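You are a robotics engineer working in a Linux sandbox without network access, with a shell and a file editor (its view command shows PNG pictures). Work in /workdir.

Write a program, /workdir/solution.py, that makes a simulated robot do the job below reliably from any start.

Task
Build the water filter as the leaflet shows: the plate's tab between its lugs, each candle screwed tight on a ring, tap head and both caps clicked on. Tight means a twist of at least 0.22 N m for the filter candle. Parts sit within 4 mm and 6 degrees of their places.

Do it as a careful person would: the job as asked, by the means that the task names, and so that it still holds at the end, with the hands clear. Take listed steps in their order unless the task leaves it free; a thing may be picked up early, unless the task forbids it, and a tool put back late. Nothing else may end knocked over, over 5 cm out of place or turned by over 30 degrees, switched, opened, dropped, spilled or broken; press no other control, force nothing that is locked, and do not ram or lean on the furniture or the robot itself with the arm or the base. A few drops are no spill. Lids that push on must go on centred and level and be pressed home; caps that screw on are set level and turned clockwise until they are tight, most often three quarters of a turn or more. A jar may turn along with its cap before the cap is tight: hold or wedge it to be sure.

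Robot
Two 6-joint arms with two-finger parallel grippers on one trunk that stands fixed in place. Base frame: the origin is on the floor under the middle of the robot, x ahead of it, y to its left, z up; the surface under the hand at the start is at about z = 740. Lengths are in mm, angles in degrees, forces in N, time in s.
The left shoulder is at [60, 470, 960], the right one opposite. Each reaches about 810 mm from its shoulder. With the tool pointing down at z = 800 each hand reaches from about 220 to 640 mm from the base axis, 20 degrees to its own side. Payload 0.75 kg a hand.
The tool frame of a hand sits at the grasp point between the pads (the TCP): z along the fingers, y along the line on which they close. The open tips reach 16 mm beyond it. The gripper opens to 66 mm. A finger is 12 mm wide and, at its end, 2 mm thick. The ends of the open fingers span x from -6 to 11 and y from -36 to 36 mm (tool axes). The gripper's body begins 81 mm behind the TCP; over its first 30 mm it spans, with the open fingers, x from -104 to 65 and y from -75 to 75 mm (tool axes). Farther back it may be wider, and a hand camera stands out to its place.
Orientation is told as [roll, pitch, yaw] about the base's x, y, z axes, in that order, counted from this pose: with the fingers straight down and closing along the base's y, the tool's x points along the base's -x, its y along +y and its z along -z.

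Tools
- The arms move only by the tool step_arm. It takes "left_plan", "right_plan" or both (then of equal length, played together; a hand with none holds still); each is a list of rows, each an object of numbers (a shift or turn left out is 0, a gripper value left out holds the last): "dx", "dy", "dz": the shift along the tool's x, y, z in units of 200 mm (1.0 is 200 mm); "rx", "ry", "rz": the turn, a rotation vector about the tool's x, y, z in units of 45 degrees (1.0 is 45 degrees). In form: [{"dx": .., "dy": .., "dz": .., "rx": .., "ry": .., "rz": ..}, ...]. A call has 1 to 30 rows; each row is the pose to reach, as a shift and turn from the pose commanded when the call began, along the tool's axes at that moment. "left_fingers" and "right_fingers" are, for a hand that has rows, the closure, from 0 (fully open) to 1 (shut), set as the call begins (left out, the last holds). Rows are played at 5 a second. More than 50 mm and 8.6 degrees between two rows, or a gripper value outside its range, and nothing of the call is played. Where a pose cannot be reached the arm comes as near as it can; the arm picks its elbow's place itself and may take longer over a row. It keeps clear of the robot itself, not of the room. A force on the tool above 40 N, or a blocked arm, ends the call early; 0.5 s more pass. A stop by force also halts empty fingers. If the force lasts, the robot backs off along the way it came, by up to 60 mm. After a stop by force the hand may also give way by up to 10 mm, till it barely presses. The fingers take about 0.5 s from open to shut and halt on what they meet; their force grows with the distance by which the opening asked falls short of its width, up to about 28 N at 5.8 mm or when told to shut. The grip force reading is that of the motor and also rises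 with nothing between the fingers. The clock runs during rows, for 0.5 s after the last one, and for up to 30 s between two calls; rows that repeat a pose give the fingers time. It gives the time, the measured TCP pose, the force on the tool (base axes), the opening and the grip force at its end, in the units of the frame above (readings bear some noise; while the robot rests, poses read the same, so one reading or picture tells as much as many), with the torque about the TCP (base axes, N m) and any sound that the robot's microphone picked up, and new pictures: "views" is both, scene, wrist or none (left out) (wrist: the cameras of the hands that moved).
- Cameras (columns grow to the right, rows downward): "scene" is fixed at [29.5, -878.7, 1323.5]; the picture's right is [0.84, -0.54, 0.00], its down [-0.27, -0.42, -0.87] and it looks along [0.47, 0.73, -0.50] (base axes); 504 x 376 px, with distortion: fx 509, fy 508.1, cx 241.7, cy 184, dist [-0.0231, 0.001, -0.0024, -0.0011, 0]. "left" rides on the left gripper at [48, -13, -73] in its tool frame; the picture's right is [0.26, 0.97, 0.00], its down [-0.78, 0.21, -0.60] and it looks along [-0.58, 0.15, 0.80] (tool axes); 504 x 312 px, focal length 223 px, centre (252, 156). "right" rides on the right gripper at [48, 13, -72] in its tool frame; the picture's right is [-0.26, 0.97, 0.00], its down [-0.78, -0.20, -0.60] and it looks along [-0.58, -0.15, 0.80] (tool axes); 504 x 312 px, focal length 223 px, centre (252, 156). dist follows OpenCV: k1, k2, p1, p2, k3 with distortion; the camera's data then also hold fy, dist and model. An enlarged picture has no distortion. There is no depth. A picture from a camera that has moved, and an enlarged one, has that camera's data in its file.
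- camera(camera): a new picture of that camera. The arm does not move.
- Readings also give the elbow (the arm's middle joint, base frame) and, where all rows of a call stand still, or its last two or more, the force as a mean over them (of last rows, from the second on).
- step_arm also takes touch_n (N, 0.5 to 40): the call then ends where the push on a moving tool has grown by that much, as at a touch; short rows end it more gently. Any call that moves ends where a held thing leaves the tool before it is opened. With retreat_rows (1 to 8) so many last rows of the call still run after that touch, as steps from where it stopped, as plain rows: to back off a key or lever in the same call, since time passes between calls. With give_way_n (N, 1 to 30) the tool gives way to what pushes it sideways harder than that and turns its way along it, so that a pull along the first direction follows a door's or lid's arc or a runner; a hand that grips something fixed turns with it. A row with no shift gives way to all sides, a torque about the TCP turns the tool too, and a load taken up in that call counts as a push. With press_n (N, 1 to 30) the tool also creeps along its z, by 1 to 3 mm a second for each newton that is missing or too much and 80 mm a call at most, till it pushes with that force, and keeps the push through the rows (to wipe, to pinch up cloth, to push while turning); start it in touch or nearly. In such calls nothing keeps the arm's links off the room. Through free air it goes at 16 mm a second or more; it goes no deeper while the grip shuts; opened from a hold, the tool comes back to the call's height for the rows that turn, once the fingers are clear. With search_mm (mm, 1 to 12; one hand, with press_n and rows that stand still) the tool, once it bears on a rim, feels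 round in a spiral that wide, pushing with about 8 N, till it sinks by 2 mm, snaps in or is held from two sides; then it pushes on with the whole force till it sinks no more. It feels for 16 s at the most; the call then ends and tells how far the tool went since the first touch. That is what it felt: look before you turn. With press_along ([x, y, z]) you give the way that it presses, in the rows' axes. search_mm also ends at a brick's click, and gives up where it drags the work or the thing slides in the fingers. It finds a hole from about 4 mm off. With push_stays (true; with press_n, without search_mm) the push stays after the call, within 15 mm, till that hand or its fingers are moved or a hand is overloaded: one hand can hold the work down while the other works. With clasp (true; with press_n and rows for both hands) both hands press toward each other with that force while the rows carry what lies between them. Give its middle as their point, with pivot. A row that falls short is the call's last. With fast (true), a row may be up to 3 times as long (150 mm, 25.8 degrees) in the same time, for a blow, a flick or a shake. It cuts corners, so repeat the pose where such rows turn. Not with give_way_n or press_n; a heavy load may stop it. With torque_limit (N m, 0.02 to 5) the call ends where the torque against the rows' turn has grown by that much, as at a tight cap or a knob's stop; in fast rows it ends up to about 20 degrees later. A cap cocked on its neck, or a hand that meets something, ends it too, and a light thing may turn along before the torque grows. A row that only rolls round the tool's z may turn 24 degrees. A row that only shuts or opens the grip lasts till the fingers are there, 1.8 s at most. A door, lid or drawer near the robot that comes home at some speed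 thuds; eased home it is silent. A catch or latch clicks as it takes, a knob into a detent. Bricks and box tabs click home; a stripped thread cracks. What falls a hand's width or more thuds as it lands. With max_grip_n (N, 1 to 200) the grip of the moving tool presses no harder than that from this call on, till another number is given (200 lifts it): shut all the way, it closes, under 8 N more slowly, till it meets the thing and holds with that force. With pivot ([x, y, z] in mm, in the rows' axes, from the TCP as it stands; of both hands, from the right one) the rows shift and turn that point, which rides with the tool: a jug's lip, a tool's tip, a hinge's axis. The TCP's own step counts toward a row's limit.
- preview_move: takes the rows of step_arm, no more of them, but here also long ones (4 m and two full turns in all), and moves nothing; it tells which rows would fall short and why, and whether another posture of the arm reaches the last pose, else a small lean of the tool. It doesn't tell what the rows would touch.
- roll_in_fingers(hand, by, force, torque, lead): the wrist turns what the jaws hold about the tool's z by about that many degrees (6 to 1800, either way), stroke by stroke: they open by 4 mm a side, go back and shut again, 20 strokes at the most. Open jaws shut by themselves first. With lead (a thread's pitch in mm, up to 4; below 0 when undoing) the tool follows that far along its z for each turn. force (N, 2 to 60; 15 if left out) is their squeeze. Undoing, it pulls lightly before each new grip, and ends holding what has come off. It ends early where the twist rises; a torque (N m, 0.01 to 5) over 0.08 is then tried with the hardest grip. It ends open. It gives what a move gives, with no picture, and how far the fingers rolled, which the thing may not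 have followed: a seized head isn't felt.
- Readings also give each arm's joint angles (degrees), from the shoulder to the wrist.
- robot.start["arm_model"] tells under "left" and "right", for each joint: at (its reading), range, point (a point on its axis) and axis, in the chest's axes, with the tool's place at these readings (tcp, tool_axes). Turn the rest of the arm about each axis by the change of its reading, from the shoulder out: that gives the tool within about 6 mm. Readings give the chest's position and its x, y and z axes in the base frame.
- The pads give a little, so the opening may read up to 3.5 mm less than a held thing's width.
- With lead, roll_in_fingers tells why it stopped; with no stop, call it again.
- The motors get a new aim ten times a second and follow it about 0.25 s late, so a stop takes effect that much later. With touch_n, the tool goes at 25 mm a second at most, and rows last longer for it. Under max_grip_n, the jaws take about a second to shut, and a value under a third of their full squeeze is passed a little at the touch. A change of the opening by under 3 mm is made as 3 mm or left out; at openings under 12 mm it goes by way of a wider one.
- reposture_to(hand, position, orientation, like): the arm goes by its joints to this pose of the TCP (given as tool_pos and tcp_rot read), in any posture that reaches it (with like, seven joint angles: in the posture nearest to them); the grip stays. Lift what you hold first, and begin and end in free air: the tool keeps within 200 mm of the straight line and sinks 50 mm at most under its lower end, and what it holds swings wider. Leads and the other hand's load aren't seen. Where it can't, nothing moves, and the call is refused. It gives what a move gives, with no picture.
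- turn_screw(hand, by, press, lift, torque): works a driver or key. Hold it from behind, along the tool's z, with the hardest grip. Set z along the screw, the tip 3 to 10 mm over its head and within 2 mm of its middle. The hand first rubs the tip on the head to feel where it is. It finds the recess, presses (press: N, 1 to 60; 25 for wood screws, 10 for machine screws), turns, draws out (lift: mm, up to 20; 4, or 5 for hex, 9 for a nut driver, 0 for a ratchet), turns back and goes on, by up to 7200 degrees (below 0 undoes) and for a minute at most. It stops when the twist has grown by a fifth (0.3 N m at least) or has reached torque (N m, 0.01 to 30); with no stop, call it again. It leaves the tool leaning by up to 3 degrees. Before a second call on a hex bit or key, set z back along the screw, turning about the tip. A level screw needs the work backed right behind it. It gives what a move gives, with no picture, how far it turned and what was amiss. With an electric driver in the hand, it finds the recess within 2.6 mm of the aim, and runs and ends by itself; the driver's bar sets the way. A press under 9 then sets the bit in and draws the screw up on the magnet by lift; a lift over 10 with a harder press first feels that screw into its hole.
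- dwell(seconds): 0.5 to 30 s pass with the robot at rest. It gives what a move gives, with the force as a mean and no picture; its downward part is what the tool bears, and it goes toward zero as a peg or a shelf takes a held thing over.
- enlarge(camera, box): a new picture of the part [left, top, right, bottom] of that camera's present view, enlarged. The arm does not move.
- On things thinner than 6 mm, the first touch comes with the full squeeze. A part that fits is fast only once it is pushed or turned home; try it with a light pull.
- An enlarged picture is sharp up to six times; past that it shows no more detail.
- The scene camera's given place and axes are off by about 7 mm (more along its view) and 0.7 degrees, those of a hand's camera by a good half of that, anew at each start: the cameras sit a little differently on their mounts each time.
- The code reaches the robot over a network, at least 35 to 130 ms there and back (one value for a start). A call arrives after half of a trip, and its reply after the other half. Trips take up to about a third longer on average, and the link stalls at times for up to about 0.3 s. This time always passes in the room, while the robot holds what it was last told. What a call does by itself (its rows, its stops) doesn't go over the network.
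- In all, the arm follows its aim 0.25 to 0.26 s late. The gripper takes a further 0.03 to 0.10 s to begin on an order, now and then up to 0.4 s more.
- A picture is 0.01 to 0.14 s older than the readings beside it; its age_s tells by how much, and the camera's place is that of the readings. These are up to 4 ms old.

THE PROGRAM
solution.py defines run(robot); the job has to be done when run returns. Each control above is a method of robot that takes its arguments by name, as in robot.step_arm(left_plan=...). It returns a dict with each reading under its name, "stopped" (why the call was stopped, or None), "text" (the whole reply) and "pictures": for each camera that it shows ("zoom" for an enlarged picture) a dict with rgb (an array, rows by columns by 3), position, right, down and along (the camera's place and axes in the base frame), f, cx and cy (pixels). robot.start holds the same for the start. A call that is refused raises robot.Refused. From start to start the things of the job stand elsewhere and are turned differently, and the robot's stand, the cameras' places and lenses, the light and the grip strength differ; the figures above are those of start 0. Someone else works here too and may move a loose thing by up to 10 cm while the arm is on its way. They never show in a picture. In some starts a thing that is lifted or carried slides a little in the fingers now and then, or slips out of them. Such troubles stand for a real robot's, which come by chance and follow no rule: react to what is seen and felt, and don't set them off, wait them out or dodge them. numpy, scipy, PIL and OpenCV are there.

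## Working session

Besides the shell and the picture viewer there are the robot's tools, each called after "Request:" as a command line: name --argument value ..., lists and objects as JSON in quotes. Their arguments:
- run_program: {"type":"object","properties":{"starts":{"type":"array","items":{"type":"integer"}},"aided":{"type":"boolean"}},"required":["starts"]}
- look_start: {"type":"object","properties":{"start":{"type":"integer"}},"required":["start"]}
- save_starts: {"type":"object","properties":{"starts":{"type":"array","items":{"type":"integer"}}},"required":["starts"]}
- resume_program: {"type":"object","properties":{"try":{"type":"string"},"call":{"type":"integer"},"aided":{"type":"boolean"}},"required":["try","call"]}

Start 0 reads:
time: 0.0
left_tool_pos: [352.7, 34.6, 1030.4]
left_tcp_rot: [0.7, 0.4, -0.1]
left_contact_force: [-0.2, -0.4, 0.8]
left_moment: [0.07, 0.01, 0.01]
left_grip_width: 66.0
left_grasp_force: 0.2
left_joint angles: [56.1, 39.9, 0.0, 35.0, 0.0, 106.0, 56.0]
left_elbow: [192.7, 271.9, 1151.9]
right_tool_pos: [391.8, -332.4, 1067.5]
right_tcp_rot: [0.0, 0.5, 0.0]
right_contact_force: [0.7, 0.3, 0.7]
right_moment: [0.01, 0.03, -0.01]
right_grip_width: 66.0
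right_grasp_force: 0.2
right_joint angles: [22.4, 0.3, 0.0, 88.3, 0.2, 92.0, 22.4]
right_elbow: [117.1, -447.1, 1260.0]
chest position: [0.0, 0.1, 960.1]
chest axes: [[1.0, 0.0, 0.0], [0.0, 1.0, 0.0], [0.0, 0.0, 1.0]]
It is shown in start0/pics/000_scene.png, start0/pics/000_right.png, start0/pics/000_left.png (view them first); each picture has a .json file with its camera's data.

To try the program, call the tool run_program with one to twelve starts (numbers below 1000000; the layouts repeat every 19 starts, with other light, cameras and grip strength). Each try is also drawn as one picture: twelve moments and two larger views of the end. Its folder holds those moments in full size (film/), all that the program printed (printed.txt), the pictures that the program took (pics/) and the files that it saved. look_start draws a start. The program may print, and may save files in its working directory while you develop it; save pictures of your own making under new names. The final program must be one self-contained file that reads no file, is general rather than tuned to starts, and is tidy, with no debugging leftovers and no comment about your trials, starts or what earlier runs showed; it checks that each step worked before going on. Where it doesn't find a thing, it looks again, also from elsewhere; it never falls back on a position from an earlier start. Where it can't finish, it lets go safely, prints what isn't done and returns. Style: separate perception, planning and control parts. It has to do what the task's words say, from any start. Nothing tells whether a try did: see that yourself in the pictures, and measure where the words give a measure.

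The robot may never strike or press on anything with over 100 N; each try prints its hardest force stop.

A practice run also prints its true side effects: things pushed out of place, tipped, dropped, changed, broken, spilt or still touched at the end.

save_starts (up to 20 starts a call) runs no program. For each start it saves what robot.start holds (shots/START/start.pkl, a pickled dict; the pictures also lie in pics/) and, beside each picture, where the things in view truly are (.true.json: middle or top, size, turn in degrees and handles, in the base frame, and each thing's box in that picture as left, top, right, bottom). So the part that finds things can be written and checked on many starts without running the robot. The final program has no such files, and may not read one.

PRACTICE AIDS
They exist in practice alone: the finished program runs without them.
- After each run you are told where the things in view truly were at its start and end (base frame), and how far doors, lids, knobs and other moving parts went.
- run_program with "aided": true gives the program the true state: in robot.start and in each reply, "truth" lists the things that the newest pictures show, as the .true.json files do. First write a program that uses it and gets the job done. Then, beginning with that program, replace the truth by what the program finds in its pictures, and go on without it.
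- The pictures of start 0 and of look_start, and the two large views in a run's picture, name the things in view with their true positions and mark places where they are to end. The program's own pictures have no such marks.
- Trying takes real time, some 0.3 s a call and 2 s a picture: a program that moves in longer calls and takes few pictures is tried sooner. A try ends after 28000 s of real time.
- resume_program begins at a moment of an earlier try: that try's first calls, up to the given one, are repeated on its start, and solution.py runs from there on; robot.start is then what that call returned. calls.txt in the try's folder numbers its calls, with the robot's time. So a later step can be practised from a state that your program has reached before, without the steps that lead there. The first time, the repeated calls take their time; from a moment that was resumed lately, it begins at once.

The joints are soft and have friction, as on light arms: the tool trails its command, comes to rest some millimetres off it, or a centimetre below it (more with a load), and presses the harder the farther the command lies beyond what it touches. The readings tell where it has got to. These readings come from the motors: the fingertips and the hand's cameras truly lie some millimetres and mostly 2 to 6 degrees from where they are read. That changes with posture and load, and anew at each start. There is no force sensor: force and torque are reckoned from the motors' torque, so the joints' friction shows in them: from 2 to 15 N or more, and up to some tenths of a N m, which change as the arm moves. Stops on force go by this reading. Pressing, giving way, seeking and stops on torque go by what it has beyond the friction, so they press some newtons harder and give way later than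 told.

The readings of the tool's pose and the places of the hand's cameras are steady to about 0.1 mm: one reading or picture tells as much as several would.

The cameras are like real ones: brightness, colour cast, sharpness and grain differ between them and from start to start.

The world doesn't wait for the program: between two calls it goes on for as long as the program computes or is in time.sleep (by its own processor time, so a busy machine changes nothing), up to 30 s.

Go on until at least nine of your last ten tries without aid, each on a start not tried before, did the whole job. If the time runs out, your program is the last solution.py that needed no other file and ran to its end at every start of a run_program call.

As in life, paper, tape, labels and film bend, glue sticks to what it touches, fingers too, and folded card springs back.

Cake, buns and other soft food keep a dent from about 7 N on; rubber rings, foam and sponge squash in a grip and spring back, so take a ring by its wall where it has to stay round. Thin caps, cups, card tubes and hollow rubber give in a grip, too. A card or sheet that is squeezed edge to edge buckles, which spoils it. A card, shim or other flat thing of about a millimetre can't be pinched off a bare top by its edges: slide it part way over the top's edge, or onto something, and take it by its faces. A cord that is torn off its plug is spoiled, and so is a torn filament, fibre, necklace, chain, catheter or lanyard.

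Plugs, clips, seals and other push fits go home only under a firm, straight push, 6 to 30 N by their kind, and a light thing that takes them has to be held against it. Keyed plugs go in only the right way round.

```bash
cd /workdir; ls -laR . | head -50; cat start0/pics/*.json; nproc; free -g; python3 -c "import cv2, scipy, numpy; print(cv2.__version__, scipy.__version__, numpy.__version__)"; pip list 2>/dev/null
```

```text
.:
total 16
drwxr-xr-x  4 agent agent 4096 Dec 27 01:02 .
drwxr-xr-x 22 root  root  4096 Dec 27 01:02 ..
drwxr-xr-x  2 agent agent 4096 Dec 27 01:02 pics
drwxr-xr-x  3 agent agent 4096 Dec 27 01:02 start0

./pics:
total 8
drwxr-xr-x 2 agent agent 4096 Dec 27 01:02 .
drwxr-xr-x 4 agent agent 4096 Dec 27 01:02 ..

./start0:
total 12
drwxr-xr-x 3 agent agent 4096 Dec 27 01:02 .
drwxr-xr-x 4 agent agent 4096 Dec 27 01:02 ..
drwxr-xr-x 2 agent agent 4096 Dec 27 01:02 pics

./start0/pics:
total 800
drwxr-xr-x 2 agent agent   4096 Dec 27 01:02 .
drwxr-xr-x 3 agent agent   4096 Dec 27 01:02 ..
-rw-r--r-- 1 agent agent    194 Jan  1  1970 000_left.json
-rw-r--r-- 1 agent agent 264582 Jan  1  1970 000_left.png
-rw-r--r-- 1 agent agent    197 Jan  1  1970 000_right.json
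-rw-r--r-- 1 agent agent 202189 Jan  1  1970 000_right.png
-rw-r--r-- 1 agent agent    275 Jan  1  1970 000_scene.json
-rw-r--r-- 1 agent agent 327247 Jan  1  1970 000_scene.png
{"position": [303.6, 21.2, 1102.9], "right": [-0.2542, 0.967, 0.0146], "down": [0.7801, 0.1961, 0.5942], "along": [0.5717, 0.1624, -0.8042], "f": 223.1, "cx": 252.0, "cy": 156.0, "age_s": 0.045}{"position": [344.7, -318.9, 1139.3], "right": [0.2553, 0.9668, -0.0016], "down": [0.7809, -0.2052, 0.59], "along": [0.5701, -0.1519, -0.8074], "f": 223.1, "cx": 252.0, "cy": 156.0, "age_s": 0.032}{"position": [29.5, -878.7, 1323.5], "right": [0.8388, -0.5445, 0.0], "down": [-0.2698, -0.4157, -0.8686], "along": [0.4729, 0.7285, -0.4956], "f": 509.0, "cx": 241.7, "cy": 184.0, "fy": 508.1, "dist": [-0.0231, 0.001, -0.0024, -0.0011, 0], "model": "radial", "age_s": 0.039}2
               total        used        free      shared  buff/cache   available
Mem:               3           0           3           0           0           3
Swap:              0           0           0
4.12.0 1.16.1 2.3.5
```

View /workdir/start0/pics/000_scene.png

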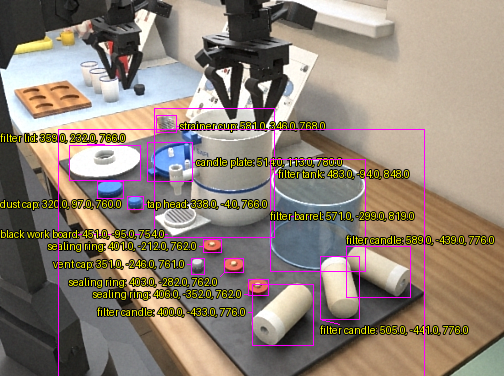

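View /workdir/start0/pics/000_right.png

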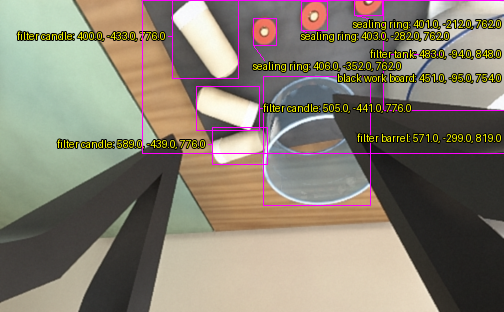

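View /workdir/start0/pics/000_left.png

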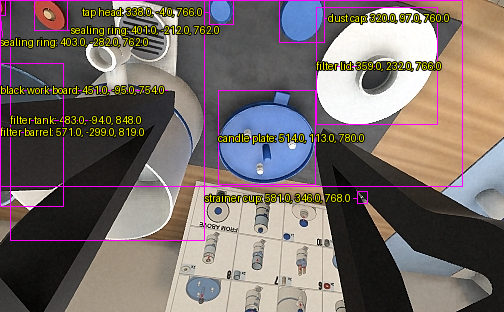

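Request:
save_starts --starts '[0,1,2,3,4,5,6,7,8,9,10,11,12,13,14,15,16,17,18]'

```text
shots/0: start.pkl, pics/000_scene.true.json, pics/000_right.true.json, pics/000_left.true.json
shots/1: start.pkl, pics/000_scene.true.json, pics/000_right.true.json, pics/000_left.true.json
shots/2: start.pkl, pics/000_scene.true.json, pics/000_right.true.json, pics/000_left.true.json
shots/3: start.pkl, pics/000_scene.true.json, pics/000_right.true.json, pics/000_left.true.json
shots/4: start.pkl, pics/000_scene.true.json, pics/000_right.true.json, pics/000_left.true.json
shots/5: start.pkl, pics/000_scene.true.json, pics/000_right.true.json, pics/000_left.true.json
shots/6: start.pkl, pics/000_scene.true.json, pics/000_right.true.json, pics/000_left.true.json
shots/7: start.pkl, pics/000_scene.true.json, pics/000_right.true.json, pics/000_left.true.json
shots/8: start.pkl, pics/000_scene.true.json, pics/000_right.true.json, pics/000_left.true.json
shots/9: start.pkl, pics/000_scene.true.json, pics/000_right.true.json, pics/000_left.true.json
shots/10: start.pkl, pics/000_scene.true.json, pics/000_right.true.json, pics/000_left.true.json
shots/11: start.pkl, pics/000_scene.true.json, pics/000_right.true.json, pics/000_left.true.json
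shots/12: start.pkl, pics/000_scene.true.json, pics/000_right.true.json, pics/000_left.true.json
shots/13: start.pkl, pics/000_scene.true.json, pics/000_right.true.json, pics/000_left.true.json
shots/14: start.pkl, pics/000_scene.true.json, pics/000_right.true.json, pics/000_left.true.json
shots/15: start.pkl, pics/000_scene.true.json, pics/000_right.true.json, pics/000_left.true.json
shots/16: start.pkl, pics/000_scene.true.json, pics/000_right.true.json, pics/000_left.true.json
shots/17: start.pkl, pics/000_scene.true.json, pics/000_right.true.json, pics/000_left.true.json
shots/18: start.pkl, pics/000_scene.true.json, pics/000_right.true.json, pics/000_left.true.json
```

```bash
cd /workdir; ls -R shots/0; cat shots/0/pics/000_scene.true.json; echo; python3 -c "
import pickle
d=pickle.load(open('shots/0/start.pkl','rb'))
for k,v in d.items():
    if k=='pictures':
        for c,p in v.items(): print(c,{a:(b if a!='rgb' else b.shape) for a,b in p.items()})
    else: print(k,v)
"
```

```text
shots/0:
pics
start.pkl

shots/0/pics:
000_left.json
000_left.png
000_left.true.json
000_right.json
000_right.png
000_right.true.json
000_scene.json
000_scene.png
000_scene.true.json
{"time_s": 0.0, "things": [{"name": "filter tank", "centre": [483.0, -94.0, 848.0], "size": [176.0, 253.0, 193.0], "yaw": -88.0, "tilt": 0, "foot_top_z": [752.0, 945.0], "box": [154, 108, 274, 237]}, {"name": "candle plate", "centre": [514.0, 113.0, 780.0], "size": [172.0, 190.0, 57.0], "yaw": -88.0, "tilt": 0, "foot_top_z": [752.0, 809.0], "box": [147, 142, 192, 181]}, {"name": "sealing ring", "centre": [401.0, -212.0, 762.0], "size": [34.0, 34.0, 5.0], "yaw": -88.0, "tilt": 0, "foot_top_z": [760.0, 765.0], "box": [203, 239, 221, 252]}, {"name": "sealing ring", "centre": [403.0, -282.0, 762.0], "size":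 [34.0, 34.0, 5.0], "yaw": -88.0, "tilt": 0, "foot_top_z": [760.0, 765.0], "box": [224, 258, 243, 272]}, {"name": "sealing ring", "centre": [406.0, -352.0, 762.0], "size": [34.0, 34.0, 5.0], "yaw": -88.0, "tilt": 0, "foot_top_z": [760.0, 765.0], "box": [248, 279, 268, 295]}, {"name": "filter barrel", "centre": [571.0, -299.0, 819.0], "size": [164.0, 164.0, 135.0], "yaw": -92.0, "tilt": 0, "foot_top_z": [752.0, 887.0], "box": [270, 159, 365, 271]}, {"name": "filter lid", "centre": [359.0, 232.0, 766.0], "size": [170.0, 170.0, 29.0], "yaw": -88.0, "tilt": 0, "foot_top_z": [752.0, 781.0], "box": [69, 145, 140, 180]}, {"name": "strainer cup", "centre": [581.0, 346.0, 768.0], "size": [56.0, 53.0, 42.0], "yaw": 53.0, "tilt": 25, "foot_top_z": [733.0, 803.0], "box": [156, 115, 176, 132]}, {"name": "filter candle", "centre": [589.0, -439.0, 776.0], "size": [49.0, 49.0, 103.0], "yaw": 11.0, "tilt": 90, "foot_top_z": [745.0, 807.0], "box": [346, 246, 410, 297]}, {"name": "filter candle", "centre": [505.0, -441.0, 776.0], "size": [49.0, 49.0, 103.0], "yaw": -34.0, "tilt": 90, "foot_top_z": [742.0, 809.0], "box": [320, 256, 359, 319]}, {"name": "filter candle", "centre": [400.0, -433.0, 776.0], "size": [49.0, 49.0, 103.0], "yaw": 108.0, "tilt": 90, "foot_top_z": [743.0, 809.0], "box": [252, 284, 313, 345]}, {"name": "dust cap", "centre": [320.0, 97.0, 760.0], "size": [56.0, 56.0, 16.0], "yaw": -13.0, "tilt": 0, "foot_top_z": [752.0, 768.0], "box": [97, 181, 123, 198]}, {"name": "tap head", "centre": [338.0, -4.0, 766.0], "size": [29.0, 29.0, 28.0], "yaw": -88.0, "tilt": 0, "foot_top_z": [752.0, 780.0], "box": [127, 196, 143, 209]}, {"name": "vent cap", "centre": [351.0, -246.0, 761.0], "size": [22.0, 22.0, 18.0], "yaw": -16.0, "tilt": 0, "foot_top_z": [752.0, 770.0], "box": [191, 258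, 204, 274]}, {"name": "black work board", "centre": [451.0, -95.0, 754.0], "size": [840.0, 340.0, 28.0], "yaw": -88.0, "tilt": 0, "foot_top_z": [740.0, 768.0], "box": [58, 129, 424, 382]}]}
stopped None
text time: 0.0
left_tool_pos: [352.7, 34.6, 1030.4]
left_tcp_rot: [0.7, 0.4, -0.1]
left_contact_force: [-0.2, -0.4, 0.8]
left_moment: [0.07, 0.01, 0.01]
left_grip_width: 66.0
left_grasp_force: 0.2
left_joint angles: [56.1, 39.9, 0.0, 35.0, 0.0, 106.0, 56.0]
left_elbow: [192.7, 271.9, 1151.9]
right_tool_pos: [391.8, -332.4, 1067.5]
right_tcp_rot: [0.0, 0.5, 0.0]
right_contact_force: [0.7, 0.3, 0.7]
right_moment: [0.01, 0.03, -0.01]
right_grip_width: 66.0
right_grasp_force: 0.2
right_joint angles: [22.4, 0.3, 0.0, 88.3, 0.2, 92.0, 22.4]
right_elbow: [117.1, -447.1, 1260.0]
chest position: [0.0, 0.1, 960.1]
chest axes: [[1.0, 0.0, 0.0], [0.0, 1.0, 0.0], [0.0, 0.0, 1.0]]
time 0.0
left_tool_pos [352.7, 34.6, 1030.4]
left_tcp_rot [0.7, 0.4, -0.1]
left_contact_force [-0.2, -0.4, 0.8]
left_moment [0.07, 0.01, 0.01]
left_grip_width 66.0
left_grasp_force 0.2
left_joint angles [56.1, 39.9, 0.0, 35.0, 0.0, 106.0, 56.0]
left_elbow [192.7, 271.9, 1151.9]
right_tool_pos [391.8, -332.4, 1067.5]
right_tcp_rot [0.0, 0.5, 0.0]
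right_contact_force [0.7, 0.3, 0.7]
right_moment [0.01, 0.03, -0.01]
right_grip_width 66.0
right_grasp_force 0.2
right_joint angles [22.4, 0.3, 0.0, 88.3, 0.2, 92.0, 22.4]
right_elbow [117.1, -447.1, 1260.0]
chest position [0.0, 0.1, 960.1]
chest axes [[1.0, 0.0, 0.0], [0.0, 1.0, 0.0], [0.0, 0.0, 1.0]]
scene {'position': array([  29.5, -878.7, 1323.5]), 'right': array([ 0.8388, -0.5445,  0.    ]), 'down': array([-0.2698, -0.4157, -0.8686]), 'along': array([ 0.4729,  0.7285, -0.4956]), 'f': 509.0, 'cx': 241.7, 'cy': 184.0, 'fy': 508.1, 'dist': array([-0.0231,  0.001 , -0.0024, -0.0011,  0.    ]), 'model': 'radial', 'age_s': 0.039, 'rgb': (376, 504, 3)}
right {'position': array([ 344.7, -318.9, 1139.3]), 'right': array([ 0.2553,  0.9668, -0.0016]), 'down': array([ 0.7809, -0.2052,  0.59  ]), 'along': array([ 0.5701, -0.1519, -0.8074]), 'f': 223.1, 'cx': 252.0, 'cy': 156.0, 'age_s': 0.032, 'rgb': (312, 504, 3)}
left {'position': array([ 303.6,   21.2, 1102.9]), 'right': array([-0.2542,  0.967 ,  0.0146]), 'down': array([0.7801, 0.1961, 0.5942]), 'along': array([ 0.5717,  0.1624, -0.8042]), 'f': 223.1, 'cx': 252.0, 'cy': 156.0, 'age_s': 0.045, 'rgb': (312, 504, 3)}
arm_model {'left': {'at': [56.1, 39.9, 0.0, 34.99, 0.02, 105.96, 55.96], 'range': [[-175.0, 175.0], [-104.0, 70.0], [0.0, 0.0], [2.0, 178.0], [-175.0, 175.0], [-105.0, 126.0], [-175.0, 175.0]], 'point': [[60.0, 470.0, -48.1], [60.0, 470.0, 0.0], [60.0, 470.0, 0.0], [192.8, 272.4, 191.9], [300.5, 112.1, 244.1], [354.4, 32.0, 270.1], [353.5, 33.3, 165.4]], 'axis': [[0.0, 0.0, -1.0], [0.83, 0.5578, 0.0], [0.0, 0.0, 0.0], [0.83, 0.5578, 0.0], [-0.5385, 0.8013, -0.2606], [0.83, 0.5577, -0.0003], [0.0086, -0.0122, 0.9999]], 'slides': [False, False, False, False, False, False, False], 'tcp': [352.7, 34.4, 70.4], 'tool_axes':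 [[-1.0, 0.0016, 0.0078], [0.0017, 0.9999, 0.0122], [-0.0078, 0.0122, -0.9999]]}, 'right': {'at': [22.43, 0.34, 0.0, 88.25, 0.2, 91.96, 22.35], 'range': [[-175.0, 175.0], [-104.0, 70.0], [0.0, 0.0], [2.0, 178.0], [-175.0, 175.0], [-105.0, 126.0], [-175.0, 175.0]], 'point': [[60.0, -470.0, -48.0], [60.0, -470.0, 0.0], [60.0, -470.0, 0.0], [116.7, -446.6, 299.6], [301.5, -370.3, 304.5], [393.9, -332.2, 307.0], [392.8, -332.2, 202.2]], 'axis': [[0.0, 0.0, 1.0], [-0.3815, 0.9243, 0.0], [0.0, 0.0, 0.0], [-0.3815, 0.9243, 0.0], [0.9241, 0.3814, 0.0245], [-0.3816, 0.9243, 0.0035], [-0.0104, -0.0005, -0.9999]], 'slides': [False, False, False, False, False, False, False], 'tcp': [391.9, -332.3, 107.3], 'tool_axes': [[-1.0, -0.0006, 0.0096], [-0.0006, 1.0, -0.0004], [-0.0096, -0.0005, -1.0]]}}
```

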